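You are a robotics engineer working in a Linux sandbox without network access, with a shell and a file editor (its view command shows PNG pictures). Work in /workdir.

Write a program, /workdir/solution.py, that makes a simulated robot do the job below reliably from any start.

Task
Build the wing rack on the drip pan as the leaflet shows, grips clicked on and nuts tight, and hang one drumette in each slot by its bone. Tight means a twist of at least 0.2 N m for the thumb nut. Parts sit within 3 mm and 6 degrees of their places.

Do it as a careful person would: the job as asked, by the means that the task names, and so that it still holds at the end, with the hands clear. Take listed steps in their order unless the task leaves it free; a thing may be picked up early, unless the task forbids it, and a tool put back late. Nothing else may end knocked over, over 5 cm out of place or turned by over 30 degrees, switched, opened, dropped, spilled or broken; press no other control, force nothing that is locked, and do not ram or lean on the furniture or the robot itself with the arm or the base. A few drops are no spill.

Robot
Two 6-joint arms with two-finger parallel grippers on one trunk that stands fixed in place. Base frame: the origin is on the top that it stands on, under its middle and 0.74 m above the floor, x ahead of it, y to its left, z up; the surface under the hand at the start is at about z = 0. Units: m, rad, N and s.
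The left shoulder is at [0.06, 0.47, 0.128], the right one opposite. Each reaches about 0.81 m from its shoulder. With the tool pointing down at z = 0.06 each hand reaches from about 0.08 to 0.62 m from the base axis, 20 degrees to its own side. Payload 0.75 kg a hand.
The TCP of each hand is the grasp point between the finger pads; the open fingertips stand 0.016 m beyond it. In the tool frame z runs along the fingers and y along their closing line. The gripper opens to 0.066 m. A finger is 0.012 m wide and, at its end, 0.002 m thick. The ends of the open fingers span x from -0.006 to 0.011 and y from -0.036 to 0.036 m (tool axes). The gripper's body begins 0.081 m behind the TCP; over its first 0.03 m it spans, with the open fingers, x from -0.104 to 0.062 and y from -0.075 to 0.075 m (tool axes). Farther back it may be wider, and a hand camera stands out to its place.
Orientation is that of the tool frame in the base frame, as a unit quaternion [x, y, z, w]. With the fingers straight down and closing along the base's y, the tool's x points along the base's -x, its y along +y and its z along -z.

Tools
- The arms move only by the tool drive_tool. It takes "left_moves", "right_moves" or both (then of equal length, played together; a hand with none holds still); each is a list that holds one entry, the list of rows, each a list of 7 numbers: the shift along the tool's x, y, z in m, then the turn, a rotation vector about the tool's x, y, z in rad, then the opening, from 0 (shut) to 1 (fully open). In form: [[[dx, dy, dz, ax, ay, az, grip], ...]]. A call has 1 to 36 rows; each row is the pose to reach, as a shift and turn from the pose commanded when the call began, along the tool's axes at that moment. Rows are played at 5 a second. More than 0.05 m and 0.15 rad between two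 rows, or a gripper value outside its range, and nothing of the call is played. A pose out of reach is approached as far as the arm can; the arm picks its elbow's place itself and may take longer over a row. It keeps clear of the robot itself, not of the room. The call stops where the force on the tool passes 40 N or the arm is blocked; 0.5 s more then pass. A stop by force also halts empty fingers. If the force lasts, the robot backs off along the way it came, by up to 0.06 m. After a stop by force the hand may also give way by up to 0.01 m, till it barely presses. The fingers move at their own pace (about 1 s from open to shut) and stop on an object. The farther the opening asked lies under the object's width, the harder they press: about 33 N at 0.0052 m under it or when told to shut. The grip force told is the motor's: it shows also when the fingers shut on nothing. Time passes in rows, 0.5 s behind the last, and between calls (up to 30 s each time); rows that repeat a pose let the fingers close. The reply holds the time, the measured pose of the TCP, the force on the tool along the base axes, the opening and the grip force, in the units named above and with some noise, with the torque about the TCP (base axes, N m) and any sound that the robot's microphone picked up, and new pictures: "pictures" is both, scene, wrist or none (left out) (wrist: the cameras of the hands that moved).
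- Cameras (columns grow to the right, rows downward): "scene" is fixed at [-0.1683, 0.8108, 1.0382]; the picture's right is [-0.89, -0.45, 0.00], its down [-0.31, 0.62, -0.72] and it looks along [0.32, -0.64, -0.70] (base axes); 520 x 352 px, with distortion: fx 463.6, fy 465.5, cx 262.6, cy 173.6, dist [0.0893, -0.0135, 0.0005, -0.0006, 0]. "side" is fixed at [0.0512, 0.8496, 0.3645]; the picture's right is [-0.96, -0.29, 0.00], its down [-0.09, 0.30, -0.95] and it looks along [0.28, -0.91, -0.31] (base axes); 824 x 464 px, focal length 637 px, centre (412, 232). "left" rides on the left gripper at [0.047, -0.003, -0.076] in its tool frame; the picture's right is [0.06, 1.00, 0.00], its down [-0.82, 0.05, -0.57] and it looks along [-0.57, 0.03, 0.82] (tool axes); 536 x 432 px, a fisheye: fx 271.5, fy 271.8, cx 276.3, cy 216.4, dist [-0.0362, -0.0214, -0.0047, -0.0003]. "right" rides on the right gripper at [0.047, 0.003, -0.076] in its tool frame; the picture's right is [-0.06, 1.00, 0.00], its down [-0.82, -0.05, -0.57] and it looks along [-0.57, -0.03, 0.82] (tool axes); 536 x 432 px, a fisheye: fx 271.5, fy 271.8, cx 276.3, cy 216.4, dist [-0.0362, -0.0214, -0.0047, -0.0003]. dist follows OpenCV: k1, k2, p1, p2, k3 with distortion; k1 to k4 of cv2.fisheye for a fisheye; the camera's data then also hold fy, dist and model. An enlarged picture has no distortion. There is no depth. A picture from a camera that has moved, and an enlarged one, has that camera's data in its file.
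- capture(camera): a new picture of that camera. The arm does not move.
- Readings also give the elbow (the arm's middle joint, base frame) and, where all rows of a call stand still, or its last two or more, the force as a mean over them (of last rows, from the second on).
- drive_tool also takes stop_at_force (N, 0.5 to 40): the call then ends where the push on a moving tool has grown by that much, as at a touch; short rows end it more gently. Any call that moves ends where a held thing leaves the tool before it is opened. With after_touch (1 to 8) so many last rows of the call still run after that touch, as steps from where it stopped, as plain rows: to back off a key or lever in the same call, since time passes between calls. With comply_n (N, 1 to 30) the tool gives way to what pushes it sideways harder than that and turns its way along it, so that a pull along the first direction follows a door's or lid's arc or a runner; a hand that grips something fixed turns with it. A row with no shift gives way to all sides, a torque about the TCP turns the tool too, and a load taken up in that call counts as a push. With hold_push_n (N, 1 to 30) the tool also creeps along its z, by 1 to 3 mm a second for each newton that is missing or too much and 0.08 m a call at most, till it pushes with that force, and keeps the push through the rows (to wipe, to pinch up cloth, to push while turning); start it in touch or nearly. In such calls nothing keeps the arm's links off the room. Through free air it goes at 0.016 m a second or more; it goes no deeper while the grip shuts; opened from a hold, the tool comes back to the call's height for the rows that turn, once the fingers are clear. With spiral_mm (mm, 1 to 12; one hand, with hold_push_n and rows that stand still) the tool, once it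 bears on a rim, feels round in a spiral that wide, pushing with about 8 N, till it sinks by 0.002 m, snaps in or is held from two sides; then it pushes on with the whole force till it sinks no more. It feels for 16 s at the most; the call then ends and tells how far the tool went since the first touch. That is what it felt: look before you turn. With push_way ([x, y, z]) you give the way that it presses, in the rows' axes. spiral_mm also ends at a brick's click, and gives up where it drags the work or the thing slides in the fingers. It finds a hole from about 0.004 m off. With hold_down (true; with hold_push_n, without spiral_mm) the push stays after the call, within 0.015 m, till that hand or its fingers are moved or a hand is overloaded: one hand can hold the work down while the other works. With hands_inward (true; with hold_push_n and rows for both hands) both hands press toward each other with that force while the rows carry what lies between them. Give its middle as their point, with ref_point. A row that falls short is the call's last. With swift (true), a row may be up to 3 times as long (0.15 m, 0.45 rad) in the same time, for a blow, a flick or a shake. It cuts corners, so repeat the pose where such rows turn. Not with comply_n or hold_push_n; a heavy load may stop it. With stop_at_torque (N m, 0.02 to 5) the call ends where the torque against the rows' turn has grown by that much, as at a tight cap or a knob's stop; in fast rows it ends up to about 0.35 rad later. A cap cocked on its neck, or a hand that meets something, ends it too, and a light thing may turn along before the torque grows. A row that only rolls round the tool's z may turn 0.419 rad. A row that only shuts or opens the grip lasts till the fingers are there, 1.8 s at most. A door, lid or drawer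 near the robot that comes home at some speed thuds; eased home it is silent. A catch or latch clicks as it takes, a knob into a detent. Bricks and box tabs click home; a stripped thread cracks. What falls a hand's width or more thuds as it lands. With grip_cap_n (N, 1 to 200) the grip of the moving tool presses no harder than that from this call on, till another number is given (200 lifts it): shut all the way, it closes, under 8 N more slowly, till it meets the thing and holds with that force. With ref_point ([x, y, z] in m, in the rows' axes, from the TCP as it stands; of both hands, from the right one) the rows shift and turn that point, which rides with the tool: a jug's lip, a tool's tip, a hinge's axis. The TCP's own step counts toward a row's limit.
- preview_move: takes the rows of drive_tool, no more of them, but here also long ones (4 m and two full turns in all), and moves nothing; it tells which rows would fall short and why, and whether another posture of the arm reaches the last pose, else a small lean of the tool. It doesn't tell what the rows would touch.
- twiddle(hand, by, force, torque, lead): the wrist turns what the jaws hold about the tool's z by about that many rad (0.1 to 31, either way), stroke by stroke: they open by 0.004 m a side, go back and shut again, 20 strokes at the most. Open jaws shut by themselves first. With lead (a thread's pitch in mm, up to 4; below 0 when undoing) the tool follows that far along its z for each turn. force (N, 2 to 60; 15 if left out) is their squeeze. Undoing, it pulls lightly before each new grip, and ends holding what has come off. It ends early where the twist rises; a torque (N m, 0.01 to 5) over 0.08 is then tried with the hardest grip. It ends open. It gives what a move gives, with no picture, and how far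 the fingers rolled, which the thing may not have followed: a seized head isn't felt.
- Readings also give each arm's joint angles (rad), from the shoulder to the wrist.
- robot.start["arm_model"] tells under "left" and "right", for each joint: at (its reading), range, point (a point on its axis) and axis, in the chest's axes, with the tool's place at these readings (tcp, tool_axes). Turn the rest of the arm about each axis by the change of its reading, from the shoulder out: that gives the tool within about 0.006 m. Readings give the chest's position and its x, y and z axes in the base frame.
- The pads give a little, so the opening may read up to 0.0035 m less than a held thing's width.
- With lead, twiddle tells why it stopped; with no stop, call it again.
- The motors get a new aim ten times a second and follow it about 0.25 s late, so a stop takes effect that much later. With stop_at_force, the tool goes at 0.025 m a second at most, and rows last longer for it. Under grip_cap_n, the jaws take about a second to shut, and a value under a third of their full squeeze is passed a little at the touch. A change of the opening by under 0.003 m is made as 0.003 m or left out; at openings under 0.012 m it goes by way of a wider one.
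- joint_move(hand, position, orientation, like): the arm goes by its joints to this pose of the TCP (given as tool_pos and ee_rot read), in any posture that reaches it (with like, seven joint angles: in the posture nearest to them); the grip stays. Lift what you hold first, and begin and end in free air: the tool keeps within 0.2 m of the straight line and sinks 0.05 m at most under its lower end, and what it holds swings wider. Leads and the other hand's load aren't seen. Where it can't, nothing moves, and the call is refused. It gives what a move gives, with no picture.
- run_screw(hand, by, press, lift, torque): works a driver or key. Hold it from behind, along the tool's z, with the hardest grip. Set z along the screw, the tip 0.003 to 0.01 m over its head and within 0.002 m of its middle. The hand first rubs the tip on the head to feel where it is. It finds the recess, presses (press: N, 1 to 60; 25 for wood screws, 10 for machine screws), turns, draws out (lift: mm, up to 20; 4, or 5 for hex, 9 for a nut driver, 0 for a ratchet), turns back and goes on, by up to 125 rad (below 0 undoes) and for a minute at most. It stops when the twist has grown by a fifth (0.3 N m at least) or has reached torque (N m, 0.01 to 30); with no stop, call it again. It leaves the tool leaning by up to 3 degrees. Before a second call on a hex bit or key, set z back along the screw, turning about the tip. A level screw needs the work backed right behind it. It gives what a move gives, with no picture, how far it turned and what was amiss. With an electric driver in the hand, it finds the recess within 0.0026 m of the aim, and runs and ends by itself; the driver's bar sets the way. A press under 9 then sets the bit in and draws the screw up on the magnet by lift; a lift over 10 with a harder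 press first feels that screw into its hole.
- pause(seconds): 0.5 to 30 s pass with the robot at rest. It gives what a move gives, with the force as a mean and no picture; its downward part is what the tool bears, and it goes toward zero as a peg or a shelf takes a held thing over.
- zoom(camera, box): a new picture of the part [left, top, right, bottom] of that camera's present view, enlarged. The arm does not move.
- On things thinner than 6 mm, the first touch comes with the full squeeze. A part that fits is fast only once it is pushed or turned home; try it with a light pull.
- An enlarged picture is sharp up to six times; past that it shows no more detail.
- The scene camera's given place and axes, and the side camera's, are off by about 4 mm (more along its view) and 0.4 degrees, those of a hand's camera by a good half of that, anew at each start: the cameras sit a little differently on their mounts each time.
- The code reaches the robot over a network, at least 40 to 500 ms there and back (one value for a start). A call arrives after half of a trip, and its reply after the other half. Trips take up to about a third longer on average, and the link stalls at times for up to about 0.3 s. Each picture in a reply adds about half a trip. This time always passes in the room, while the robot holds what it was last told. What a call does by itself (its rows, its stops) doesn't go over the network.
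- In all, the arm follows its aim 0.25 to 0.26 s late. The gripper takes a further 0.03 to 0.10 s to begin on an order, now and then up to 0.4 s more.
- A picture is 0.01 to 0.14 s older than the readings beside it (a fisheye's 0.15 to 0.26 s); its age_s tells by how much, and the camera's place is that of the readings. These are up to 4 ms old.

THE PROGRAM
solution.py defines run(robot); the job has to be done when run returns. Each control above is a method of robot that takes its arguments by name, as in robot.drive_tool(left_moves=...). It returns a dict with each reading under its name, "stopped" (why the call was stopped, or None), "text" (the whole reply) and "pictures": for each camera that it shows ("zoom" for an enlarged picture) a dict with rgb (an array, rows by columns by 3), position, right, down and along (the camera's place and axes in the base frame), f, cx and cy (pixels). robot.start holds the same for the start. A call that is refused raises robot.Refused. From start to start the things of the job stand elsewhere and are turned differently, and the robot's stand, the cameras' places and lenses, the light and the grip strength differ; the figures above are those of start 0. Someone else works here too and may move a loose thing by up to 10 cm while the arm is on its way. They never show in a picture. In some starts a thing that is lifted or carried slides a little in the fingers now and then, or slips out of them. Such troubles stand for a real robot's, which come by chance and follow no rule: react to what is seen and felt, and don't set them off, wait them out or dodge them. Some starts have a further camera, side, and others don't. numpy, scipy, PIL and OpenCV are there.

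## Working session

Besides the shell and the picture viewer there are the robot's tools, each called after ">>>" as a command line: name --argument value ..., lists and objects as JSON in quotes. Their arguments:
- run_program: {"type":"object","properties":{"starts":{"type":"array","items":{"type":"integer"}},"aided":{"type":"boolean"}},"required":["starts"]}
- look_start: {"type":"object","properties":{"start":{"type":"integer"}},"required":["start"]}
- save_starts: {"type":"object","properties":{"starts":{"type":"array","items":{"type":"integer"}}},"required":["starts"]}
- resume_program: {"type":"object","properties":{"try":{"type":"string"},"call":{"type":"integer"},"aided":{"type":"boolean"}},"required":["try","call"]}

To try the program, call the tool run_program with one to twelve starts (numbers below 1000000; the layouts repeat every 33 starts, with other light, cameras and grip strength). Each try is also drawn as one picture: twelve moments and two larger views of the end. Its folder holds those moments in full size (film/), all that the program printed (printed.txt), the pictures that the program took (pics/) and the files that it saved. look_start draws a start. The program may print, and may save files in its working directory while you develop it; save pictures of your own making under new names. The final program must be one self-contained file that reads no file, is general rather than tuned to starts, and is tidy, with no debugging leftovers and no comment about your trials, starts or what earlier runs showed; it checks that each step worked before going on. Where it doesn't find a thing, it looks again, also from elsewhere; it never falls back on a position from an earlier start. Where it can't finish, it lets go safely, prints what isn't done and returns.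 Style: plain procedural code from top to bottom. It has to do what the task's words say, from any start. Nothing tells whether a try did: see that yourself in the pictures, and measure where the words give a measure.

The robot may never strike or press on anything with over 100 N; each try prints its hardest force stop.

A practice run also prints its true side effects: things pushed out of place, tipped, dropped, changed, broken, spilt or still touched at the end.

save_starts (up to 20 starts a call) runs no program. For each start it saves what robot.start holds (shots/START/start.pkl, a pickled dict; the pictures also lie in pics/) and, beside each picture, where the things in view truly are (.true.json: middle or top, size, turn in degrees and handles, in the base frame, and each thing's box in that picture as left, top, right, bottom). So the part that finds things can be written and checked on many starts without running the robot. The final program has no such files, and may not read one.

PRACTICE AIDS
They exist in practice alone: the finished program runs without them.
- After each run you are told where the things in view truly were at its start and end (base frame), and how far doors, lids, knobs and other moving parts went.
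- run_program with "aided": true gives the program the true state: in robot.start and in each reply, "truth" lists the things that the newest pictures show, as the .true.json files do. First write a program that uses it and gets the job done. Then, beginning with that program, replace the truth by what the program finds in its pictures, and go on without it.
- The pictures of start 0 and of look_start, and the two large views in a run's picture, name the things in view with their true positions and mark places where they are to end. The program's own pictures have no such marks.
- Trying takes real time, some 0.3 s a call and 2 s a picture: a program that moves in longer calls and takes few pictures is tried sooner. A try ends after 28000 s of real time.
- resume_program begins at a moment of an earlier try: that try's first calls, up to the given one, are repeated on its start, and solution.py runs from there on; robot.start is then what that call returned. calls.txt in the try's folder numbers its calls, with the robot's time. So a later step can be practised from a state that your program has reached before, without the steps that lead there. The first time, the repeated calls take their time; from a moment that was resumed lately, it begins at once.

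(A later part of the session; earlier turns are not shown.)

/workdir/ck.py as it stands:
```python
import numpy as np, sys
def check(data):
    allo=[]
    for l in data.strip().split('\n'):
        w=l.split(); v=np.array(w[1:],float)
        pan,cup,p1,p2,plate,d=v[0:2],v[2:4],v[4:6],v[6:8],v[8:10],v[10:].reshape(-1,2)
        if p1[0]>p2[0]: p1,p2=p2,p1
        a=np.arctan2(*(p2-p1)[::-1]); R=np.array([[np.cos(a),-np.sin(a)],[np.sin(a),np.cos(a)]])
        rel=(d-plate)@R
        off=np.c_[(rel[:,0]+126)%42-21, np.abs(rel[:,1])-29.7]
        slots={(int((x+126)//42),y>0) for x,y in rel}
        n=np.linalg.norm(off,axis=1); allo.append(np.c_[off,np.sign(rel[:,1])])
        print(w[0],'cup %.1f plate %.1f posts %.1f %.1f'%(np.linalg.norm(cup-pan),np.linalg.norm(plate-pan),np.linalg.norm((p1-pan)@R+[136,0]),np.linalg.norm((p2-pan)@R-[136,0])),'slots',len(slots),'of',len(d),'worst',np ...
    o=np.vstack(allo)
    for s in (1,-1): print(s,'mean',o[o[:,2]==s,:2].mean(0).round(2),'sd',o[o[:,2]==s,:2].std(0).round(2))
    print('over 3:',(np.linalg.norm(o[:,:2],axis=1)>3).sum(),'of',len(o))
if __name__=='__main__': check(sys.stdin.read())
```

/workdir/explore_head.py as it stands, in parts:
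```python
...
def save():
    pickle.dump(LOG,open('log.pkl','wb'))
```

>>> run_program --starts '[269,270,271,272,273,274,275,276,277,278]'

```text
start 269: the program ran to its end; ended at 1419 s after 867 calls; force stops 0; side effects: none; picture: runs/049_start269/film.png
truly, at the start (base frame, m): drip pan middle [0.316, 0.069, 0.019], turned -92.0 degrees; steam cup middle [0.108, 0.036, 0.014], turned 60.0 degrees; rack post middle [0.34, -0.16, 0.07], turned -83.0 degrees; rack post middle [0.427, -0.15, 0.07], turned -83.0 degrees; slotted rack plate middle [0.323, 0.255, 0.03], turned -90.0 degrees; glazed drumette middle [0.33, 0.499, 0.047], turned 64.0 degrees; glazed drumette middle [0.303, 0.443, 0.047], turned 131.0 degrees; glazed drumette middle [0.389, 0.47, 0.047], turned -162.0 degrees; glazed drumette middle [0.362, 0.414, 0.047], turned -95.0 degrees; glazed drumette middle [0.449, 0.441, 0.047], turned -28.0 degrees; glazed drumette middle [0.422, 0.386, 0.047], turned 39.0 degrees; glazed drumette middle [0.26, -0.303, 0.047], turned 125.0 degrees; glazed drumette middle [0.264, -0.365, 0.047], turned -168.0 degrees; glazed drumette middle [0.326, -0.299, 0.047], turned -101.0 degrees; glazed drumette middle [0.33, -0.361, 0.047], turned -34.0 degrees; glazed drumette middle [0.392, -0.294, 0.047], turned 33.0 degrees
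truly, at the end (base frame, m): drip pan middle [0.253, 0.056, 0.019], turned -92.0 degrees; steam cup middle [0.253, 0.057, 0.018], turned 30.0 degrees; rack post middle [0.389, 0.052, 0.066], turned -3.0 degrees; rack post middle [0.117, 0.06, 0.066], turned -3.0 degrees; slotted rack plate middle [0.252, 0.057, 0.121], turned -92.0 degrees; glazed drumette middle [0.19, 0.087, 0.088], turned -6.0 degrees; glazed drumette middle [0.316, 0.084, 0.088], turned 7.0 degrees; glazed drumette middle [0.231, 0.087, 0.088], turned 119.0 degrees; glazed drumette middle [0.358, 0.082, 0.088], turned -138.0 degrees; glazed drumette middle [0.273, 0.084, 0.088], turned -118.0 degrees; glazed drumette middle [0.148, 0.09, 0.088], turned 3.0 degrees; glazed drumette middle [0.273, 0.027, 0.088], turned 157.0 degrees; glazed drumette middle [0.232, 0.027, 0.088], turned -118.0 degrees; glazed drumette middle [0.357, 0.023, 0.088], turned -65.0 degrees; glazed drumette middle [0.189, 0.03, 0.088], turned 58.0 degrees; glazed drumette middle [0.314, 0.026, 0.088], turned 84.0 degrees
The rack is built and all twelve drumettes hang.

start 270: the program ran to its end; ended at 1644 s after 906 calls; force stops 0; side effects: none; picture: runs/049_start270/film.png
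truly, at the start (base frame, m): drip pan middle [0.324, 0.069, 0.019], turned -92.0 degrees; steam cup middle [0.094, -0.205, 0.014], turned 147.0 degrees; rack post middle [0.413, -0.135, 0.07], turned -90.0 degrees; rack post middle [0.501, -0.135, 0.07], turned -90.0 degrees; slotted rack plate middle [0.36, 0.279, 0.03], turned -90.0 degrees; glazed drumette middle [0.245, 0.467, 0.047], turned 97.0 degrees; glazed drumette middle [0.252, 0.405, 0.047], turned 164.0 degrees; glazed drumette middle [0.31, 0.474, 0.047], turned -129.0 degrees; glazed drumette middle [0.318, 0.412, 0.047], turned -62.0 degrees; glazed drumette middle [0.376, 0.482, 0.047], turned 5.0 degrees; glazed drumette middle [0.383, 0.421, 0.047], turned 72.0 degrees; glazed drumette middle [0.282, -0.257, 0.047], turned 119.0 degrees; glazed drumette middle [0.279, -0.319, 0.047], turned -174.0 degrees; glazed drumette middle [0.348, -0.26, 0.047], turned -107.0 degrees; glazed drumette middle [0.346, -0.322, 0.047], turned -40.0 degrees; glazed drumette middle [0.415, -0.262, 0.047], turned 27.0 degrees
truly, at the end (base frame, m): drip pan middle [0.235, 0.062, 0.019], turned -94.0 degrees; steam cup middle [0.236, 0.063, 0.018], turned 144.0 degrees; rack post middle [0.1, 0.072, 0.066], turned -5.0 degrees; rack post middle [0.371, 0.053, 0.066], turned -6.0 degrees; slotted rack plate middle [0.235, 0.063, 0.121], turned -94.0 degrees; glazed drumette middle [0.259, 0.091, 0.088], turned -6.0 degrees; glazed drumette middle [0.342, 0.085, 0.088], turned 125.0 degrees; glazed drumette middle [0.216, 0.094, 0.088], turned 172.0 degrees; glazed drumette middle [0.132, 0.099, 0.088], turned -148.0 degrees; glazed drumette middle [0.174, 0.096, 0.088], turned -93.0 degrees; glazed drumette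 middle [0.3, 0.089, 0.088], turned -5.0 degrees; glazed drumette middle [0.126, 0.041, 0.088], turned 154.0 degrees; glazed drumette middle [0.252, 0.031, 0.088], turned -125.0 degrees; glazed drumette middle [0.337, 0.025, 0.088], turned -64.0 degrees; glazed drumette middle [0.211, 0.035, 0.088], turned -1.0 degrees; glazed drumette middle [0.294, 0.03, 0.088], turned 113.0 degrees
The rack is built and all twelve drumettes hang.

start 271: the program ran to its end; ended at 1567 s after 940 calls; force stops 0; side effects: none; picture: runs/049_start271/film.png
truly, at the start (base frame, m): drip pan middle [0.373, 0.06, 0.019], turned -90.0 degrees; steam cup middle [0.13, -0.154, 0.014], turned -155.0 degrees; rack post middle [0.413, -0.135, 0.07], turned -90.0 degrees; rack post middle [0.501, -0.135, 0.07], turned -90.0 degrees; slotted rack plate middle [0.344, 0.263, 0.03], turned -86.0 degrees; glazed drumette middle [0.326, 0.454, 0.047], turned 108.0 degrees; glazed drumette middle [0.344, 0.395, 0.047], turned 175.0 degrees; glazed drumette middle [0.388, 0.473, 0.047], turned -118.0 degrees; glazed drumette middle [0.408, 0.414, 0.047], turned -51.0 degrees; glazed drumette middle [0.452, 0.494, 0.047], turned 16.0 degrees; glazed drumette middle [0.47, 0.435, 0.047], turned 83.0 degrees; glazed drumette middle [0.153, -0.274, 0.047], turned 123.0 degrees; glazed drumette middle [0.155, -0.337, 0.047], turned -170.0 degrees; glazed drumette middle [0.22, -0.273, 0.047], turned -103.0 degrees; glazed drumette middle [0.222, -0.335, 0.047], turned -36.0 degrees; glazed drumette middle [0.286, -0.27, 0.047], turned 31.0 degrees
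truly, at the end (base frame, m): drip pan middle [0.246, 0.048, 0.019], turned -91.0 degrees; steam cup middle [0.247, 0.048, 0.018], turned -155.0 degrees; rack post middle [0.11, 0.051, 0.066], turned -92.0 degrees; rack post middle [0.381, 0.047, 0.066], turned -1.0 degrees; slotted rack plate middle [0.246, 0.05, 0.121], turned -91.0 degrees; glazed drumette middle [0.31, 0.078, 0.087], turned 32.0 degrees; glazed drumette middle [0.143, 0.081, 0.087], turned 90.0 degrees; glazed drumette middle [0.226, 0.079, 0.087], turned 175.0 degrees; glazed drumette middle [0.352, 0.077, 0.087], turned -117.0 degrees; glazed drumette middle [0.185, 0.079, 0.087], turned -60.0 degrees; glazed drumette middle [0.269, 0.078, 0.087], turned -7.0 degrees; glazed drumette middle [0.183, 0.023, 0.088], turned 168.0 degrees; glazed drumette middle [0.141, 0.023, 0.088], turned 92.0 degrees; glazed drumette middle [0.31, 0.02, 0.088], turned -121.0 degrees; glazed drumette middle [0.225, 0.022, 0.088], turned 2.0 degrees; glazed drumette middle [0.351, 0.02, 0.088], turned 86.0 degrees
The rack is built and all twelve drumettes hang.

start 272: the program ran to its end; ended at 1370 s after 839 calls; force stops 0; side effects: none; picture: runs/049_start272/film.png
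truly, at the start (base frame, m): drip pan middle [0.373, -0.04, 0.019], turned -90.0 degrees; steam cup middle [0.135, -0.046, 0.014], turned -18.0 degrees; rack post middle [0.39, -0.246, 0.07], turned -89.0 degrees; rack post middle [0.478, -0.245, 0.07], turned -89.0 degrees; slotted rack plate middle [0.375, 0.151, 0.03], turned -90.0 degrees; glazed drumette middle [0.363, 0.339, 0.047], turned 117.0 degrees; glazed drumette middle [0.39, 0.283, 0.047], turned -176.0 degrees; glazed drumette middle [0.422, 0.368, 0.047], turned -109.0 degrees; glazed drumette middle [0.451, 0.313, 0.047], turned -42.0 degrees; glazed drumette middle [0.482, 0.398, 0.047], turned 25.0 degrees; glazed drumette middle [0.509, 0.343, 0.047], turned 92.0 degrees; glazed drumette middle [0.299, -0.381, 0.047], turned 97.0 degrees; glazed drumette middle [0.273, -0.438, 0.047], turned 164.0 degrees; glazed drumette middle [0.359, -0.409, 0.047], turned -129.0 degrees; glazed drumette middle [0.335, -0.465, 0.047], turned -62.0 degrees; glazed drumette middle [0.42, -0.435, 0.047], turned 5.0 degrees
truly, at the end (base frame, m): drip pan middle [0.248, -0.047, 0.019], turned -87.0 degrees; steam cup middle [0.248, -0.047, 0.018], turned -42.0 degrees; rack post middle [0.112, -0.054, 0.066], turned 1.0 degrees; rack post middle [0.383, -0.04, 0.066], turned 2.0 degrees; slotted rack plate middle [0.248, -0.046, 0.121], turned -87.0 degrees; glazed drumette middle [0.227, -0.018, 0.088], turned 36.0 degrees; glazed drumette middle [0.352, -0.013, 0.088], turned 178.0 degrees; glazed drumette middle [0.267, -0.016, 0.088], turned -158.0 degrees; glazed drumette middle [0.309, -0.015, 0.088], turned -85.0 degrees; glazed drumette middle [0.183, -0.021, 0.088], turned -34.0 degrees; glazed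 drumette middle [0.143, -0.023, 0.088], turned 4.0 degrees; glazed drumette middle [0.352, -0.07, 0.088], turned -175.0 degrees; glazed drumette middle [0.313, -0.072, 0.088], turned -86.0 degrees; glazed drumette middle [0.146, -0.081, 0.088], turned -32.0 degrees; glazed drumette middle [0.23, -0.076, 0.088], turned 35.0 degrees; glazed drumette middle [0.27, -0.073, 0.088], turned 121.0 degrees
The rack is built and all twelve drumettes hang.

start 273: the program ran to its end; ended at 1572 s after 910 calls; force stops 0; side effects: none; picture: runs/049_start273/film.png
truly, at the start (base frame, m): drip pan middle [0.264, 0.07, 0.019], turned -89.0 degrees; steam cup middle [0.042, -0.122, 0.014], turned 37.0 degrees; rack post middle [0.313, -0.135, 0.07], turned -90.0 degrees; rack post middle [0.401, -0.135, 0.07], turned -90.0 degrees; slotted rack plate middle [0.271, 0.281, 0.03], turned -89.0 degrees; glazed drumette middle [0.241, 0.505, 0.047], turned 72.0 degrees; glazed drumette middle [0.221, 0.445, 0.047], turned 139.0 degrees; glazed drumette middle [0.303, 0.484, 0.047], turned -154.0 degrees; glazed drumette middle [0.285, 0.424, 0.047], turned -87.0 degrees; glazed drumette middle [0.367, 0.464, 0.047], turned -20.0 degrees; glazed drumette middle [0.348, 0.405, 0.047], turned 47.0 degrees; glazed drumette middle [0.147, -0.258, 0.047], turned 112.0 degrees; glazed drumette middle [0.138, -0.32, 0.047], turned 179.0 degrees; glazed drumette middle [0.213, -0.269, 0.047], turned -114.0 degrees; glazed drumette middle [0.204, -0.33, 0.047], turned -47.0 degrees; glazed drumette middle [0.279, -0.278, 0.047], turned 20.0 degrees
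truly, at the end (base frame, m): drip pan middle [0.234, 0.064, 0.019], turned -92.0 degrees; steam cup middle [0.234, 0.063, 0.018], turned 67.0 degrees; rack post middle [0.099, 0.07, 0.066], turned -92.0 degrees; rack post middle [0.369, 0.06, 0.066], turned -92.0 degrees; slotted rack plate middle [0.234, 0.065, 0.121], turned -92.0 degrees; glazed drumette middle [0.171, 0.095, 0.088], turned -3.0 degrees; glazed drumette middle [0.129, 0.096, 0.088], turned -1.0 degrees; glazed drumette middle [0.213, 0.094, 0.088], turned 120.0 degrees; glazed drumette middle [0.338, 0.09, 0.088], turned -97.0 degrees; glazed drumette middle [0.255, 0.092, 0.088], turned -91.0 degrees; glazed drumette middle [0.297, 0.091, 0.088], turned -61.0 degrees; glazed drumette middle [0.213, 0.037, 0.088], turned 32.0 degrees; glazed drumette middle [0.128, 0.039, 0.088], turned 37.0 degrees; glazed drumette middle [0.297, 0.033, 0.088], turned -121.0 degrees; glazed drumette middle [0.253, 0.035, 0.088], turned -118.0 degrees; glazed drumette middle [0.339, 0.032, 0.088], turned 33.0 degrees
The rack is built and all twelve drumettes hang.

start 274: the program ran to its end; ended at 1581 s after 941 calls; force stops 0; side effects: none; picture: runs/049_start274/film.png
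truly, at the start (base frame, m): drip pan middle [0.373, 0.06, 0.019], turned -90.0 degrees; steam cup middle [0.132, 0.086, 0.014], turned -167.0 degrees; rack post middle [0.342, -0.131, 0.07], turned -91.0 degrees; rack post middle [0.43, -0.133, 0.07], turned -91.0 degrees; slotted rack plate middle [0.347, 0.257, 0.03], turned -88.0 degrees; glazed drumette middle [0.223, 0.441, 0.047], turned 101.0 degrees; glazed drumette middle [0.234, 0.379, 0.047], turned 168.0 degrees; glazed drumette middle [0.287, 0.452, 0.047], turned -125.0 degrees; glazed drumette middle [0.299, 0.391, 0.047], turned -58.0 degrees; glazed drumette middle [0.353, 0.465, 0.047], turned 9.0 degrees; glazed drumette middle [0.364, 0.404, 0.047], turned 76.0 degrees; glazed drumette middle [0.289, -0.259, 0.047], turned 106.0 degrees; glazed drumette middle [0.272, -0.32, 0.047], turned 173.0 degrees; glazed drumette middle [0.353, -0.278, 0.047], turned -120.0 degrees; glazed drumette middle [0.337, -0.338, 0.047], turned -53.0 degrees; glazed drumette middle [0.417, -0.295, 0.047], turned 14.0 degrees
truly, at the end (base frame, m): drip pan middle [0.252, 0.031, 0.019], turned -88.0 degrees; steam cup middle [0.252, 0.032, 0.018], turned -134.0 degrees; rack post middle [0.117, 0.027, 0.066], turned -89.0 degrees; rack post middle [0.388, 0.036, 0.066], turned 1.0 degrees; slotted rack plate middle [0.252, 0.032, 0.121], turned -88.0 degrees; glazed drumette middle [0.146, 0.059, 0.088], turned -1.0 degrees; glazed drumette middle [0.314, 0.064, 0.088], turned 93.0 degrees; glazed drumette middle [0.231, 0.06, 0.088], turned 51.0 degrees; glazed drumette middle [0.273, 0.061, 0.088], turned -91.0 degrees; glazed drumette middle [0.189, 0.059, 0.088], turned -87.0 degrees; glazed drumette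 middle [0.356, 0.064, 0.088], turned 27.0 degrees; glazed drumette middle [0.148, 0.0, 0.088], turned 171.0 degrees; glazed drumette middle [0.274, 0.003, 0.088], turned -154.0 degrees; glazed drumette middle [0.357, 0.004, 0.088], turned -117.0 degrees; glazed drumette middle [0.232, 0.003, 0.088], turned 33.0 degrees; glazed drumette middle [0.315, 0.006, 0.088], turned 33.0 degrees
Trouble: a pan is not where it was
Trouble: the fingers missed the drumette
Trouble: the fingers missed the drumette
Trouble: the fingers missed the drumette
Trouble: the fingers missed the drumette
Trouble: the fingers missed the drumette
Trouble: a drumette is not where it was
The rack is built and all twelve drumettes hang.

start 275: the program ran to its end; ended at 1319 s after 833 calls; force stops 0; side effects: none; picture: runs/049_start275/film.png
truly, at the start (base frame, m): drip pan middle [0.353, -0.039, 0.019], turned -89.0 degrees; steam cup middle [0.206, -0.237, 0.02], turned -29.0 degrees; rack post middle [0.407, -0.231, 0.07], turned -92.0 degrees; rack post middle [0.495, -0.234, 0.07], turned -92.0 degrees; slotted rack plate middle [0.358, 0.156, 0.03], turned -90.0 degrees; glazed drumette middle [0.225, 0.345, 0.047], turned 88.0 degrees; glazed drumette middle [0.222, 0.282, 0.047], turned 155.0 degrees; glazed drumette middle [0.291, 0.341, 0.047], turned -138.0 degrees; glazed drumette middle [0.289, 0.279, 0.047], turned -71.0 degrees; glazed drumette middle [0.358, 0.339, 0.047], turned -4.0 degrees; glazed drumette middle [0.355, 0.277, 0.047], turned 63.0 degrees; glazed drumette middle [0.255, -0.409, 0.047], turned 133.0 degrees; glazed drumette middle [0.267, -0.471, 0.047], turned -160.0 degrees; glazed drumette middle [0.32, -0.397, 0.047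], turned -93.0 degrees; glazed drumette middle [0.333, -0.457, 0.047], turned -26.0 degrees; glazed drumette middle [0.385, -0.383, 0.047], turned 41.0 degrees
truly, at the end (base frame, m): drip pan middle [0.258, -0.045, 0.019], turned -89.0 degrees; steam cup middle [0.257, -0.046, 0.018], turned -26.0 degrees; rack post middle [0.122, -0.048, 0.066], turned -1.0 degrees; rack post middle [0.394, -0.042, 0.066], turned -1.0 degrees; slotted rack plate middle [0.258, -0.044, 0.121], turned 91.0 degrees; glazed drumette middle [0.152, -0.016, 0.088], turned 36.0 degrees; glazed drumette middle [0.236, -0.015, 0.088], turned 122.0 degrees; glazed drumette middle [0.278, -0.015, 0.088], turned -149.0 degrees; glazed drumette middle [0.319, -0.015, 0.088], turned -91.0 degrees; glazed drumette middle [0.193, -0.015, 0.088], turned -62.0 degrees; glazed drumette middle [0.363, -0.013, 0.088], turned 37.0 degrees; glazed drumette middle [0.152, -0.076, 0.088], turned -118.0 degrees; glazed drumette middle [0.236, -0.075, 0.088], turned -89.0 degrees; glazed drumette middle [0.362, -0.073, 0.088], turned -13.0 degrees; glazed drumette middle [0.279, -0.073, 0.088], turned 65.0 degrees; glazed drumette middle [0.321, -0.072, 0.088], turned 119.0 degrees
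Trouble: the left hand was stopped: stopped in row 10 (left hand): the held thing left the tool; the commanded pose is now the measured one
The rack is built and all twelve drumettes hang.

start 276: the program ran to its end; ended at 1513 s after 893 calls; force stops 0; side effects: none; picture: runs/049_start276/film.png
truly, at the start (base frame, m): drip pan middle [0.367, 0.066, 0.019], turned -88.0 degrees; steam cup middle [0.158, -0.021, 0.014], turned -77.0 degrees; rack post middle [0.413, -0.135, 0.07], turned -90.0 degrees; rack post middle [0.501, -0.135, 0.07], turned -90.0 degrees; slotted rack plate middle [0.29, 0.253, 0.03], turned -89.0 degrees; glazed drumette middle [0.254, 0.511, 0.047], turned 64.0 degrees; glazed drumette middle [0.226, 0.456, 0.047], turned 131.0 degrees; glazed drumette middle [0.312, 0.481, 0.047], turned -162.0 degrees; glazed drumette middle [0.285, 0.425, 0.047], turned -95.0 degrees; glazed drumette middle [0.372, 0.452, 0.047], turned -28.0 degrees; glazed drumette middle [0.345, 0.397, 0.047], turned 39.0 degrees; glazed drumette middle [0.27, -0.277, 0.047], turned 95.0 degrees; glazed drumette middle [0.242, -0.333, 0.047], turned 162.0 degrees; glazed drumette middle [0.329, -0.306, 0.047], turned -131.0 degrees; glazed drumette middle [0.303, -0.362, 0.047], turned -64.0 degrees; glazed drumette middle [0.389, -0.334, 0.047], turned 3.0 degrees
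truly, at the end (base frame, m): drip pan middle [0.234, 0.056, 0.019], turned -93.0 degrees; steam cup middle [0.234, 0.057, 0.018], turned -51.0 degrees; rack post middle [0.098, 0.063, 0.066], turned -4.0 degrees; rack post middle [0.37, 0.05, 0.066], turned -5.0 degrees; slotted rack plate middle [0.235, 0.057, 0.121], turned -92.0 degrees; glazed drumette middle [0.174, 0.088, 0.088], turned -34.0 degrees; glazed drumette middle [0.133, 0.091, 0.088], turned 42.0 degrees; glazed drumette middle [0.214, 0.087, 0.088], turned 144.0 degrees; glazed drumette middle [0.341, 0.081, 0.088], turned 145.0 degrees; glazed drumette middle [0.299, 0.082, 0.088], turned -119.0 degrees; glazed drumette middle [0.258, 0.085, 0.088], turned 24.0 degrees; glazed drumette middle [0.295, 0.026, 0.088], turned 150.0 degrees; glazed drumette middle [0.211, 0.029, 0.088], turned -112.0 degrees; glazed drumette middle [0.338, 0.023, 0.088], turned -95.0 degrees; glazed drumette middle [0.128, 0.033, 0.088], turned 24.0 degrees; glazed drumette middle [0.254, 0.028, 0.088], turned 86.0 degrees
The rack is built and all twelve drumettes hang.

start 277: the program ran to its end; ended at 1611 s after 918 calls; force stops 0; side effects: none; picture: runs/049_start277/film.png
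truly, at the start (base frame, m): drip pan middle [0.371, 0.063, 0.019], turned -91.0 degrees; steam cup middle [0.116, 0.025, 0.014], turned -157.0 degrees; rack post middle [0.407, -0.122, 0.07], turned -88.0 degrees; rack post middle [0.495, -0.119, 0.07], turned -88.0 degrees; slotted rack plate middle [0.379, 0.261, 0.03], turned -90.0 degrees; glazed drumette middle [0.307, 0.477, 0.047], turned 81.0 degrees; glazed drumette middle [0.297, 0.416, 0.047], turned 148.0 degrees; glazed drumette middle [0.372, 0.467, 0.047], turned -145.0 degrees; glazed drumette middle [0.363, 0.405, 0.047], turned -78.0 degrees; glazed drumette middle [0.438, 0.457, 0.047], turned -11.0 degrees; glazed drumette middle [0.429, 0.396, 0.047], turned 56.0 degrees; glazed drumette middle [0.225, -0.303, 0.047], turned 136.0 degrees; glazed drumette middle [0.241, -0.364, 0.047], turned -157.0 degrees; glazed drumette middle [0.289, -0.287, 0.047], turned -90.0 degrees; glazed drumette middle [0.306, -0.347, 0.047], turned -23.0 degrees; glazed drumette middle [0.354, -0.27, 0.047], turned 44.0 degrees
truly, at the end (base frame, m): drip pan middle [0.252, 0.055, 0.019], turned -91.0 degrees; steam cup middle [0.252, 0.055, 0.018], turned 173.0 degrees; rack post middle [0.116, 0.058, 0.066], turned -93.0 degrees; rack post middle [0.388, 0.051, 0.066], turned -2.0 degrees; slotted rack plate middle [0.251, 0.054, 0.121], turned -91.0 degrees; glazed drumette middle [0.272, 0.084, 0.088], turned 22.0 degrees; glazed drumette middle [0.146, 0.086, 0.088], turned 63.0 degrees; glazed drumette middle [0.23, 0.084, 0.088], turned 117.0 degrees; glazed drumette middle [0.355, 0.08, 0.088], turned -139.0 degrees; glazed drumette middle [0.188, 0.085, 0.088], turned -116.0 degrees; glazed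 drumette middle [0.314, 0.082, 0.088], turned -31.0 degrees; glazed drumette middle [0.144, 0.027, 0.088], turned 177.0 degrees; glazed drumette middle [0.188, 0.025, 0.088], turned -121.0 degrees; glazed drumette middle [0.355, 0.021, 0.088], turned -66.0 degrees; glazed drumette middle [0.23, 0.026, 0.088], turned 29.0 degrees; glazed drumette middle [0.313, 0.023, 0.088], turned 60.0 degrees
The rack is built and all twelve drumettes hang.

start 278: the program ran to its end; ended at 1428 s after 868 calls; force stops 0; side effects: none; picture: runs/049_start278/film.png
truly, at the start (base frame, m): drip pan middle [0.352, 0.051, 0.019], turned -90.0 degrees; steam cup middle [0.126, 0.082, 0.014], turned 89.0 degrees; rack post middle [0.395, -0.13, 0.07], turned -90.0 degrees; rack post middle [0.483, -0.13, 0.07], turned -90.0 degrees; slotted rack plate middle [0.373, 0.256, 0.03], turned -88.0 degrees; glazed drumette middle [0.355, 0.462, 0.047], turned 80.0 degrees; glazed drumette middle [0.344, 0.401, 0.047], turned 147.0 degrees; glazed drumette middle [0.42, 0.45, 0.047], turned -146.0 degrees; glazed drumette middle [0.409, 0.388, 0.047], turned -79.0 degrees; glazed drumette middle [0.486, 0.438, 0.047], turned -12.0 degrees; glazed drumette middle [0.475, 0.378, 0.047], turned 55.0 degrees; glazed drumette middle [0.289, -0.29, 0.047], turned 111.0 degrees; glazed drumette middle [0.278, -0.352, 0.047], turned 178.0 degrees; glazed drumette middle [0.354, -0.303, 0.047], turned -115.0 degrees; glazed drumette middle [0.344, -0.364, 0.047], turned -48.0 degrees; glazed drumette middle [0.419, -0.313, 0.047], turned 19.0 degrees
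truly, at the end (base frame, m): drip pan middle [0.249, 0.046, 0.019], turned -92.0 degrees; steam cup middle [0.249, 0.047, 0.018], turned 86.0 degrees; rack post middle [0.113, 0.052, 0.066], turned -94.0 degrees; rack post middle [0.385, 0.04, 0.066], turned -4.0 degrees; slotted rack plate middle [0.248, 0.047, 0.121], turned -92.0 degrees; glazed drumette middle [0.271, 0.075, 0.088], turned -14.0 degrees; glazed drumette middle [0.355, 0.072, 0.088], turned 60.0 degrees; glazed drumette middle [0.227, 0.077, 0.088], turned 117.0 degrees; glazed drumette middle [0.186, 0.078, 0.088], turned -150.0 degrees; glazed drumette middle [0.144, 0.08, 0.088], turned -91.0 degrees; glazed drumette middle [0.313, 0.073, 0.088], turned -30.0 degrees; glazed drumette middle [0.309, 0.015, 0.088], turned -175.0 degrees; glazed drumette middle [0.225, 0.018, 0.088], turned -148.0 degrees; glazed drumette middle [0.351, 0.013, 0.088], turned -92.0 degrees; glazed drumette middle [0.141, 0.023, 0.088], turned 1.0 degrees; glazed drumette middle [0.267, 0.017, 0.088], turned 86.0 degrees
Trouble: a cup is not where it was
The rack is built and all twelve drumettes hang.
```

```bash
cd /workdir && python ck.py <<'E'
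269 253 56 253 57 389 52 117 60 252 57 190 87 316 84 231 87 358 82 273 84 148 90 273 27 232 27 357 23 189 30 314 26
270 235 62 236 63 100 72 371 53 235 63 259 91 342 85 216 94 132 99 174 96 300 89 126 41 252 31 337 25 211 35 294 30
271 246 48 247 48 110 51 381 47 246 50 310 78 143 81 226 79 352 77 185 79 269 78 183 23 141 23 310 20 225 22 351 20
272 248 -47 248 -47 112 -54 383 -40 248 -46 227 -18 352 -13 267 -16 309 -15 183 -21 143 -23 352 -70 313 -72 146 -81 230 -76 270 -73
273 234 64 234 63 99 70 369 60 234 65 171 95 129 96 213 94 338 90 255 92 297 91 213 37 128 39 297 33 253 35 339 32
274 252 31 252 32 117 27 388 36 252 32 146 59 314 64 231 60 273 61 189 59 356 64 148 0 274 3 357 4 232 3 315 6
275 258 -45 257 -46 122 -48 394 -42 258 -44 152 -16 236 -15 278 -15 319 -15 193 -15 363 -13 152 -76 236 -75 362 -73 279 -73 321 -72
276 234 56 234 57 98 63 370 50 235 57 174 88 133 91 214 87 341 81 299 82 258 85 295 26 211 29 338 23 128 33 254 28
277 252 55 252 55 116 58 388 51 251 54 272 84 146 86 230 84 355 80 188 85 314 82 144 27 188 25 355 21 230 26 313 23
278 249 46 249 47 113 52 385 40 248 47 271 75 355 72 227 77 186 78 144 80 313 73 309 15 225 18 351 13 141 23 267 17
E
ls runs/049_start274; ls runs/049_start274/film; cat runs/049_start274/printed.txt
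```

```text
269 cup 1.0 plate 1.4 posts 0.1 0.1 slots 11 of 11 worst [1.6 2.1 2.2] [-0.8 -2.1]
270 cup 1.4 plate 1.0 posts 0.8 0.6 slots 11 of 11 worst [2.  2.1 2.2] [-2.2 -0.1]
271 cup 1.0 plate 2.0 posts 1.0 1.4 slots 11 of 11 worst [1.8 2.1 2.3] [ 1.6 -1.6]
272 cup 0.0 plate 1.0 posts 0.2 0.8 slots 11 of 11 worst [1.9 2.2 2.4] [-2.4 -0.4]
273 cup 1.0 plate 1.0 posts 1.3 1.4 slots 11 of 11 worst [2.2 2.3 2.8] [-1.1 -2.6]
274 cup 1.0 plate 1.0 posts 1.1 0.5 slots 11 of 11 worst [1.7 1.9 2. ] [-1.   1.8]
275 cup 1.4 plate 1.0 posts 0.0 0.0 slots 11 of 11 worst [1.9 2.3 2.5] [-1.4 -2.1]
276 cup 1.0 plate 1.4 posts 0.5 0.5 slots 11 of 11 worst [1.7 1.8 2.3] [-1.6 -1.6]
277 cup 0.0 plate 1.4 posts 0.5 0.5 slots 11 of 11 worst [1.3 1.4 2. ] [-1.7 -1. ]
278 cup 1.0 plate 1.4 posts 0.1 0.1 slots 11 of 11 worst [1.4 1.5 1.5] [-0.3 -1.5]
1 mean [-0.07 -0.85] sd [0.89 0.79]
-1 mean [-0.27 -0.35] sd [1.05 0.86]
over 3: 0 of 110
calls.txt
film
film.png
pics
printed.txt
solution.py
00_0s.png
01_41s.png
02_86s.png
03_168s.png
04_248s.png
05_348s.png
06_544s.png
07_756s.png
08_988s.png
09_1158s.png
10_1355s.png
11_1581s.png
Trouble: a pan is not where it was
Trouble: the fingers missed the drumette
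Trouble: the fingers missed the drumette
Trouble: the fingers missed the drumette
Trouble: the fingers missed the drumette
Trouble: the fingers missed the drumette
Trouble: a drumette is not where it was
The rack is built and all twelve drumettes hang.
```

View /workdir/runs/049_start274/film.png

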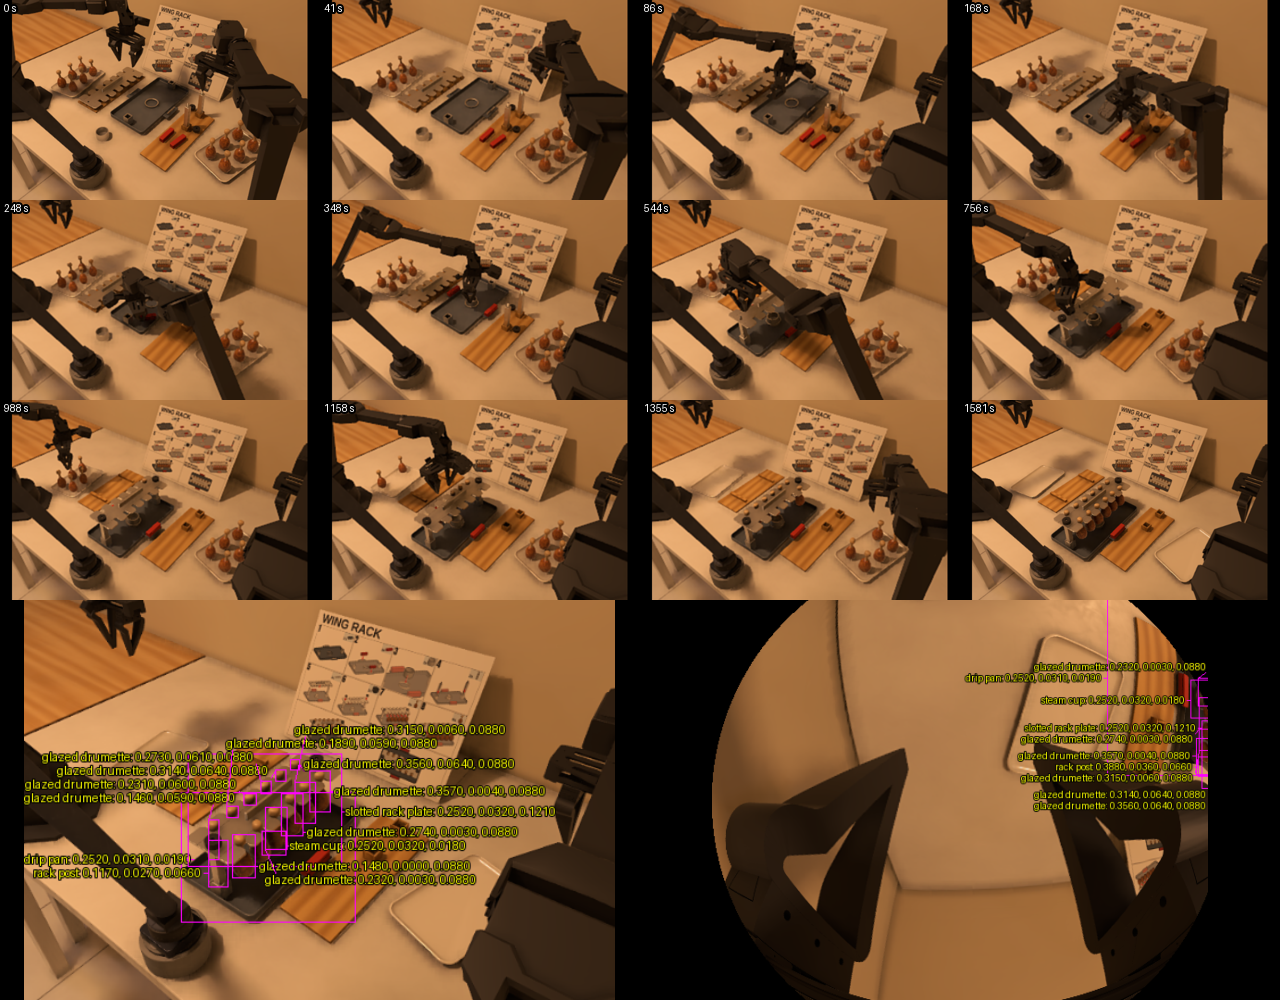

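```bash
cd /workdir && head -5 runs/049_start274/calls.txt | cut -c1-300; grep -n "pause" runs/049_start274/calls.txt | cut -c1-200; ls runs/049_start274/pics | wc -l; ls runs/049_start274/pics | tail -5
python - <<'E'
from PIL import Image, ImageDraw
import glob
ims=[]
for s in range(269,279):
    f=sorted(glob.glob(f'runs/049_start{s}/film/11_*.png'))[0]
    im=Image.open(f).convert('RGB'); print(im.size)
    ImageDraw.Draw(im).text((4,4),str(s),fill=(255,255,0))
    ims.append(im)
w,h=ims[0].size
M=Image.new('RGB',(w*3,h*4))
for i,im in enumerate(ims): M.paste(im,((i%3)*w,(i//3)*h))
M.save('v/ends049.png'); print(M.size)
E
```

```text
1 2.9 s drive_tool
2 3.7 s joint_move
3 6.2 s drive_tool
4 7.1 s joint_move
5 10.8 s drive_tool
606:606 1088.0 s pause
620:620 1112.9 s pause
630:630 1126.7 s pause
640:640 1140.6 s pause
651:651 1155.7 s pause
662:662 1170.7 s pause
672:672 1185.7 s pause
940:940 1577.2 s pause
452
993_zoom.png
995_right.json
995_right.png
996_zoom.json
996_zoom.png
(640, 400)
(640, 400)
(640, 400)
(640, 400)
(640, 400)
(640, 400)
(640, 400)
(640, 400)
(640, 400)
(640, 400)
(1920, 1600)
```

View /workdir/v/ends049.png

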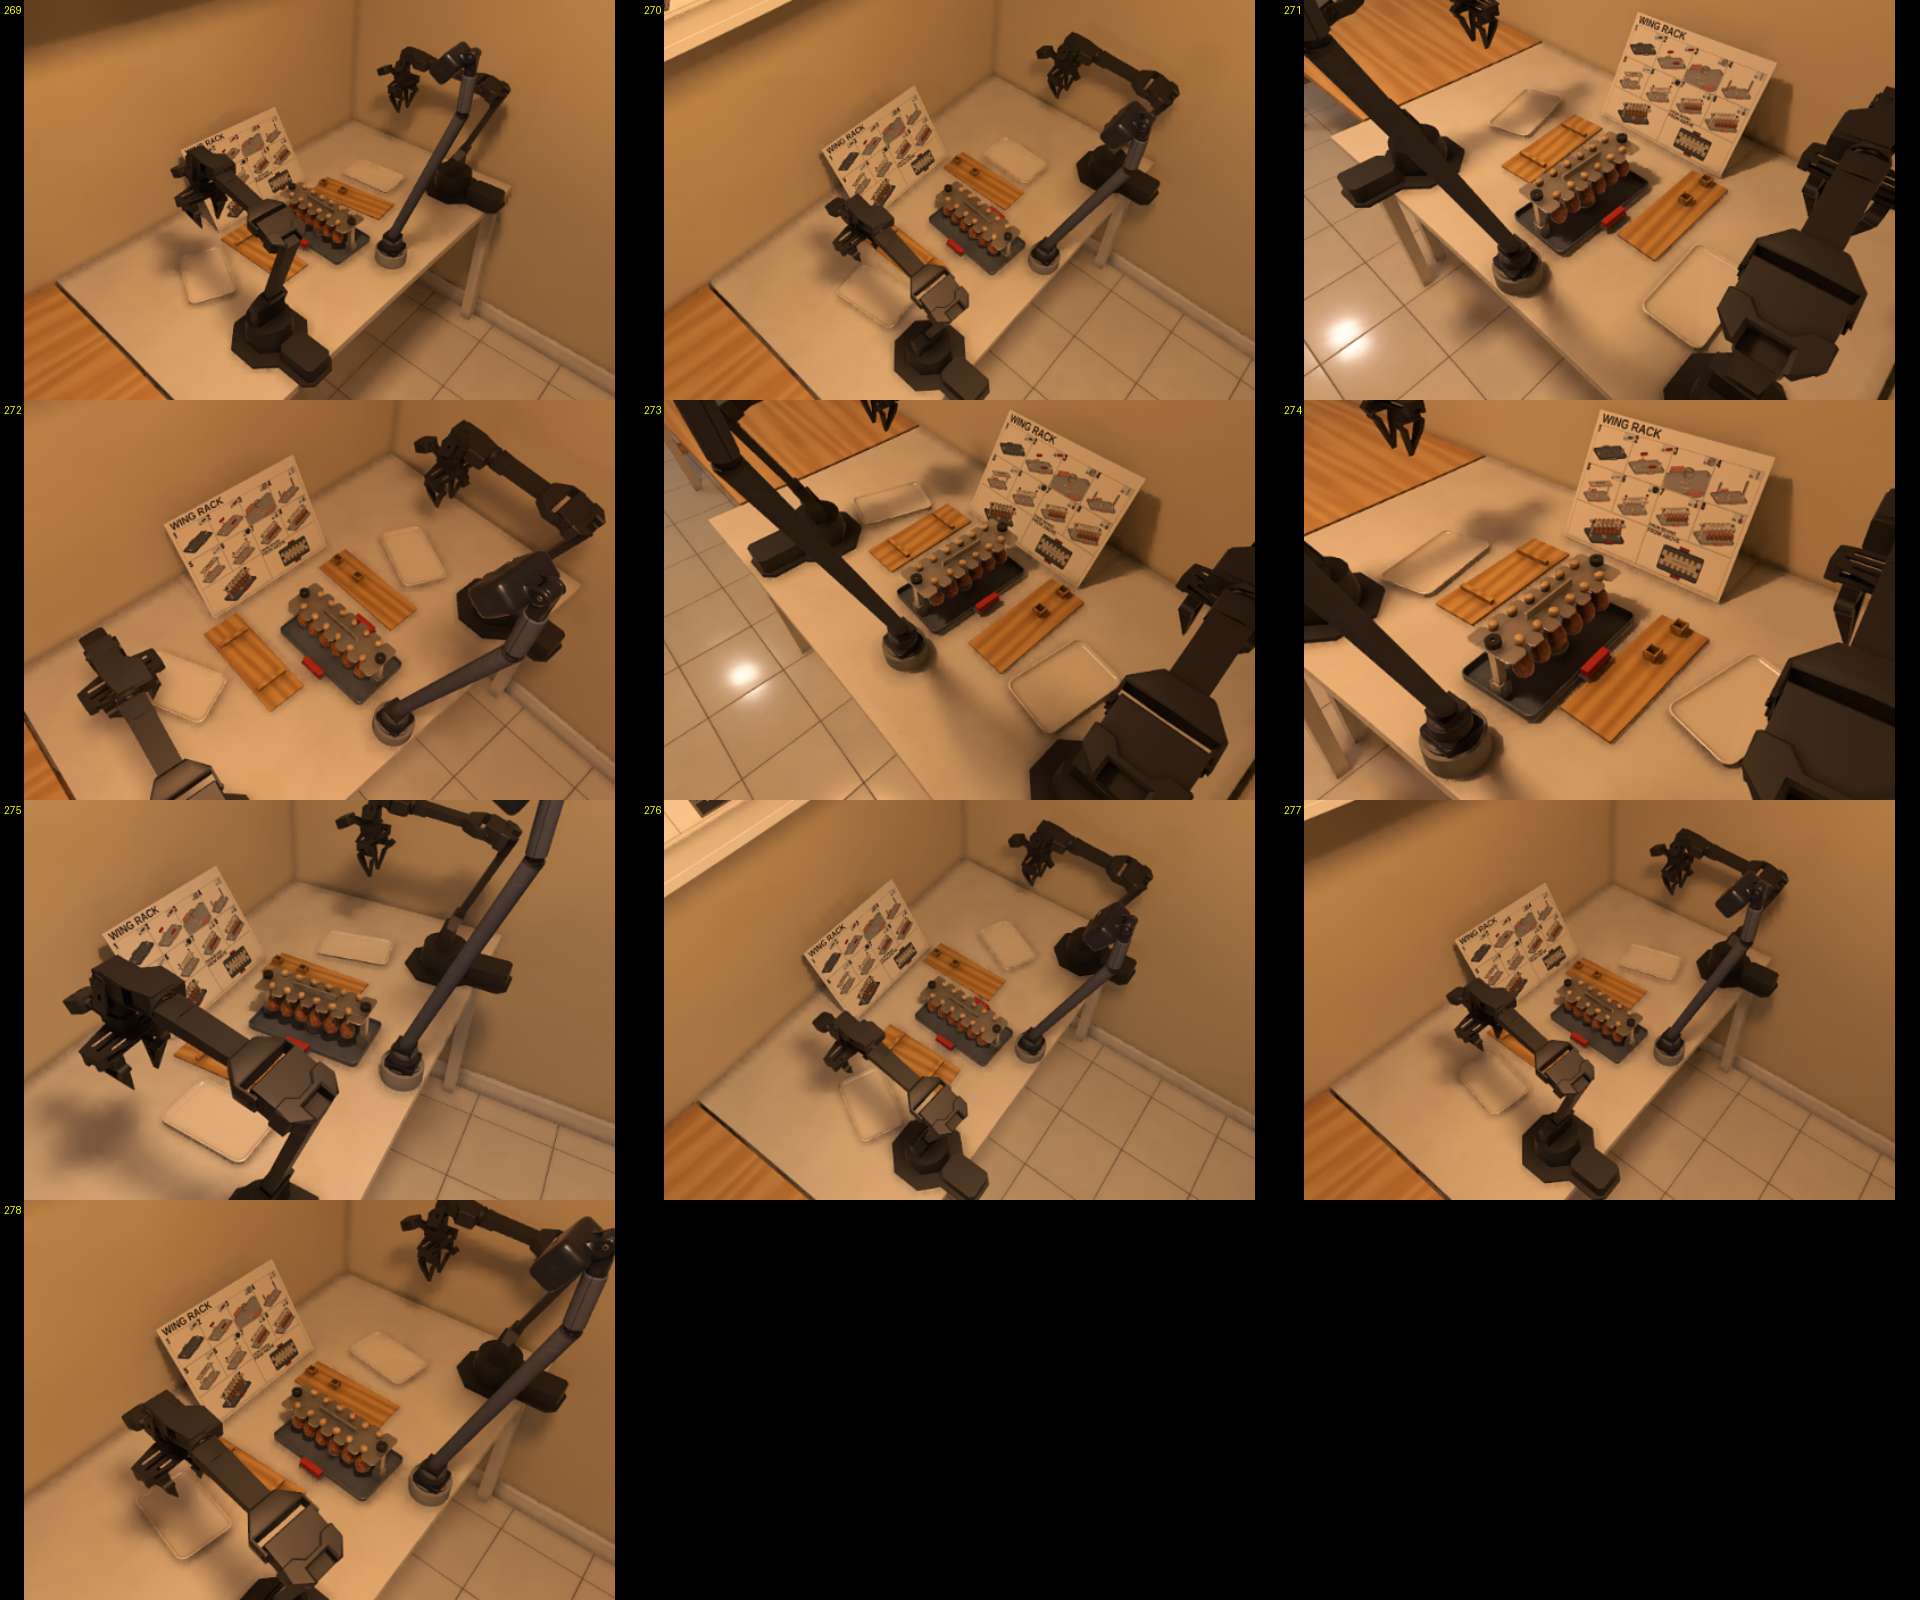

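```bash
cd /workdir && sed -n 585,700p runs/049_start274/calls.txt | tr '\n' ';' | sed 's/drive_tool/d/g'; echo; ls runs/049_start274/pics/*.png | sed 's/.*\///' | sort -n | tr '\n' ' '; cat runs/049_start274/pics/996_zoom.json
```

```text
585 1054.8 s d;586 1055.8 s d;587 1057.7 s d;588 1059.4 s d;589 1059.5 s capture;590 1059.8 s zoom;591 1064.6 s d;592 1064.7 s zoom;593 1067.4 s d;594 1069.0 s d;595 1070.3 s d;596 1072.1 s d;597 1077.7 s d;598 1077.8 s capture;599 1078.0 s zoom;600 1080.9 s d;601 1082.5 s d;602 1083.6 s d;603 1085.9 s d;604 1086.0 s capture;605 1086.2 s zoom;606 1088.0 s pause;607 1093.7 s d;608 1095.8 s d;609 1098.0 s d;610 1098.2 s capture;611 1100.6 s d;612 1100.8 s capture;613 1101.1 s zoom;614 1103.6 s d;615 1105.2 s d;616 1106.7 s d;617 1108.1 s d;618 1109.6 s d;619 1111.2 s d;620 1112.9 s pause;621 1114.6 s d;622 1114.7 s capture;623 1115.0 s zoom;624 1117.5 s d;625 1119.2 s d;626 1120.6 s d;627 1121.9 s d;628 1123.3 s d;629 1125.0 s d;630 1126.7 s pause;631 1128.3 s d;632 1128.5 s capture;633 1128.8 s zoom;634 1131.2 s d;635 1132.9 s d;636 1134.4 s d;637 1135.6 s d;638 1137.1 s d;639 1138.9 s d;640 1140.6 s pause;641 1142.3 s d;642 1142.4 s capture;643 1142.7 s zoom;644 1145.4 s d;645 1147.1 s d;646 1148.6 s d;647 1149.7 s d;648 1150.9 s d;649 1152.4 s d;650 1154.0 s d;651 1155.7 s pause;652 1157.5 s d;653 1157.7 s capture;654 1158.0 s zoom;655 1160.5 s d;656 1162.2 s d;657 1163.6 s d;658 1164.7 s d;659 1166.2 s d;660 1167.4 s d;661 1169.1 s d;662 1170.7 s pause;663 1172.4 s d;664 1172.5 s capture;665 1172.8 s zoom;666 1177.1 s d;667 1177.3 s capture;668 1177.6 s zoom;669 1182.7 s d;670 1182.9 s capture;671 1183.2 s zoom;672 1185.7 s pause;673 1188.6 s d;674 1188.7 s capture;675 1190.9 s d;676 1191.0 s capture;677 1194.9 s d;678 1195.0 s zoom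;679 1199.1 s d;680 1199.2 s zoom;681 1207.2 s d;682 1207.3 s zoom;683 1209.5 s d;684 1211.4 s d;685 1212.6 s d;686 1214.3 s d;687 1220.1 s d;688 1220.2 s capture;689 1220.4 s zoom;690 1223.2 s d;691 1224.9 s d;692 1225.9 s d;693 1227.0 s d;694 1228.0 s d;695 1230.3 s d;696 1230.5 s capture;697 1230.7 s zoom;698 1232.5 s d;699 1233.6 s d;700 1234.7 s d;
000_left.png 000_right.png 000_scene.png 000_side.png 007_right.png 010_right.png 012_right.png 015_right.png 018_right.png 020_right.png 023_right.png 025_right.png 028_right.png 030_right.png 032_right.png 035_right.png 037_right.png 040_right.png 044_left.png 046_left.png 049_left.png 051_left.png 054_left.png 056_left.png 059_left.png 061_left.png 064_left.png 066_left.png 068_left.png 071_left.png 073_left.png 076_left.png 080_zoom.png 082_zoom.png 085_zoom.png 087_zoom.png 091_zoom.png 100_right.png 101_zoom.png 119_zoom.png 127_zoom.png 139_zoom.png 153_left.png 154_zoom.png 166_zoom.png 168_zoom.png 172_zoom.png 179_left.png 180_zoom.png 189_left.png 190_zoom.png 192_left.png 205_left.png 208_zoom.png 217_right.png 218_zoom.png 231_right.png 232_zoom.png 235_zoom.png 244_right.png 245_zoom.png 259_right.png 260_zoom.png 263_left.png 270_left.png 272_right.png 273_zoom.png 274_zoom.png 276_right.png 277_zoom.png 278_zoom.png 297_left.png 301_zoom.png 303_zoom.png 305_zoom.png 307_zoom.png 309_zoom.png 317_right.png 318_zoom.png 375_right.png 376_zoom.png 396_right.png 397_zoom.png 420_zoom.png 427_zoom.png 438_zoom.png 448_left.png 449_zoom.png 512_left.png 513_zoom.png 541_left.png 542_zoom.png 561_zoom.png 570_left.png 571_zoom.png 576_left.png 577_zoom.png 582_left.png 583_zoom.png 586_zoom.png 593_left.png 594_zoom.png 601_left.png 602_zoom.png 608_left.png 609_zoom.png 611_zoom.png 625_left.png 626_zoom.png 632_left.png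 633_zoom.png 639_left.png 640_zoom.png 642_zoom.png 648_left.png 649_zoom.png 654_left.png 655_zoom.png 661_left.png 663_left.png 664_zoom.png 673_left.png 674_zoom.png 683_left.png 684_zoom.png 693_left.png 694_zoom.png 705_left.png 706_zoom.png 716_left.png 717_zoom.png 719_left.png 720_zoom.png 722_left.png 723_zoom.png 726_left.png 728_left.png 730_zoom.png 732_zoom.png 734_zoom.png 741_left.png 742_zoom.png 749_left.png 750_zoom.png 756_left.png 757_zoom.png 759_zoom.png 766_left.png 767_zoom.png 777_left.png 778_zoom.png 783_left.png 784_zoom.png 786_zoom.png 794_left.png 795_zoom.png 800_left.png 801_zoom.png 807_left.png 808_zoom.png 811_zoom.png 818_right.png 819_zoom.png 824_right.png 825_zoom.png 832_right.png 833_zoom.png 836_zoom.png 846_right.png 847_zoom.png 852_right.png 853_zoom.png 866_right.png 867_zoom.png 869_zoom.png 879_right.png 880_zoom.png 886_right.png 887_zoom.png 894_right.png 895_zoom.png 897_zoom.png 903_right.png 904_zoom.png 908_right.png 909_zoom.png 915_right.png 916_zoom.png 918_zoom.png 925_right.png 926_zoom.png 930_right.png 931_zoom.png 936_right.png 937_zoom.png 939_zoom.png 946_right.png 947_zoom.png 951_right.png 952_zoom.png 957_right.png 958_zoom.png 961_left.png 962_zoom.png 964_left.png 965_zoom.png 967_left.png 968_zoom.png 970_left.png 971_zoom.png 973_left.png 974_zoom.png 976_left.png 977_zoom.png 980_right.png 981_zoom.png 983_right.png 984_zoom.png 986_right.png 987_zoom.png 989_right.png 990_zoom.png 992_right.png 993_zoom.png 995_right.png 996_zoom.png {"position": [0.1457, -0.0553, 0.2441], "right": [-0.9981, 0.0348, -0.051], "down": [-0.0103, 0.7198, 0.694], "along": [0.0609, 0.6932, -0.7181], "f": 846.9, "cx": 261.0, "cy": 701.6, "age_s": 0.168}
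```

```bash
cd /workdir && python - <<'E'
from PIL import Image, ImageDraw
names='642_zoom 648_left 649_zoom 654_left 655_zoom 661_left 663_left 664_zoom 673_left 674_zoom 684_zoom 694_zoom 706_zoom 716_left 717_zoom 719_left 720_zoom 723_zoom 726_left 730_zoom 732_zoom 734_zoom 742_zoom 750_zoom'.split()
W,H=330,270
M=Image.new('RGB',(W*6,H*4))
for i,n in enumerate(names):
    im=Image.open(f'runs/049_start274/pics/{n}.png').convert('RGB'); im.thumbnail((W,H))
    im=im.point(lambda v:min(255,int(255*(v/255)**0.75)))
    ImageDraw.Draw(im).text((4,4),n,fill=(255,255,0))
    M.paste(im,((i%6)*W,(i//6)*H))
M.save('v/a.png')
E
```

```text
(no output)
```

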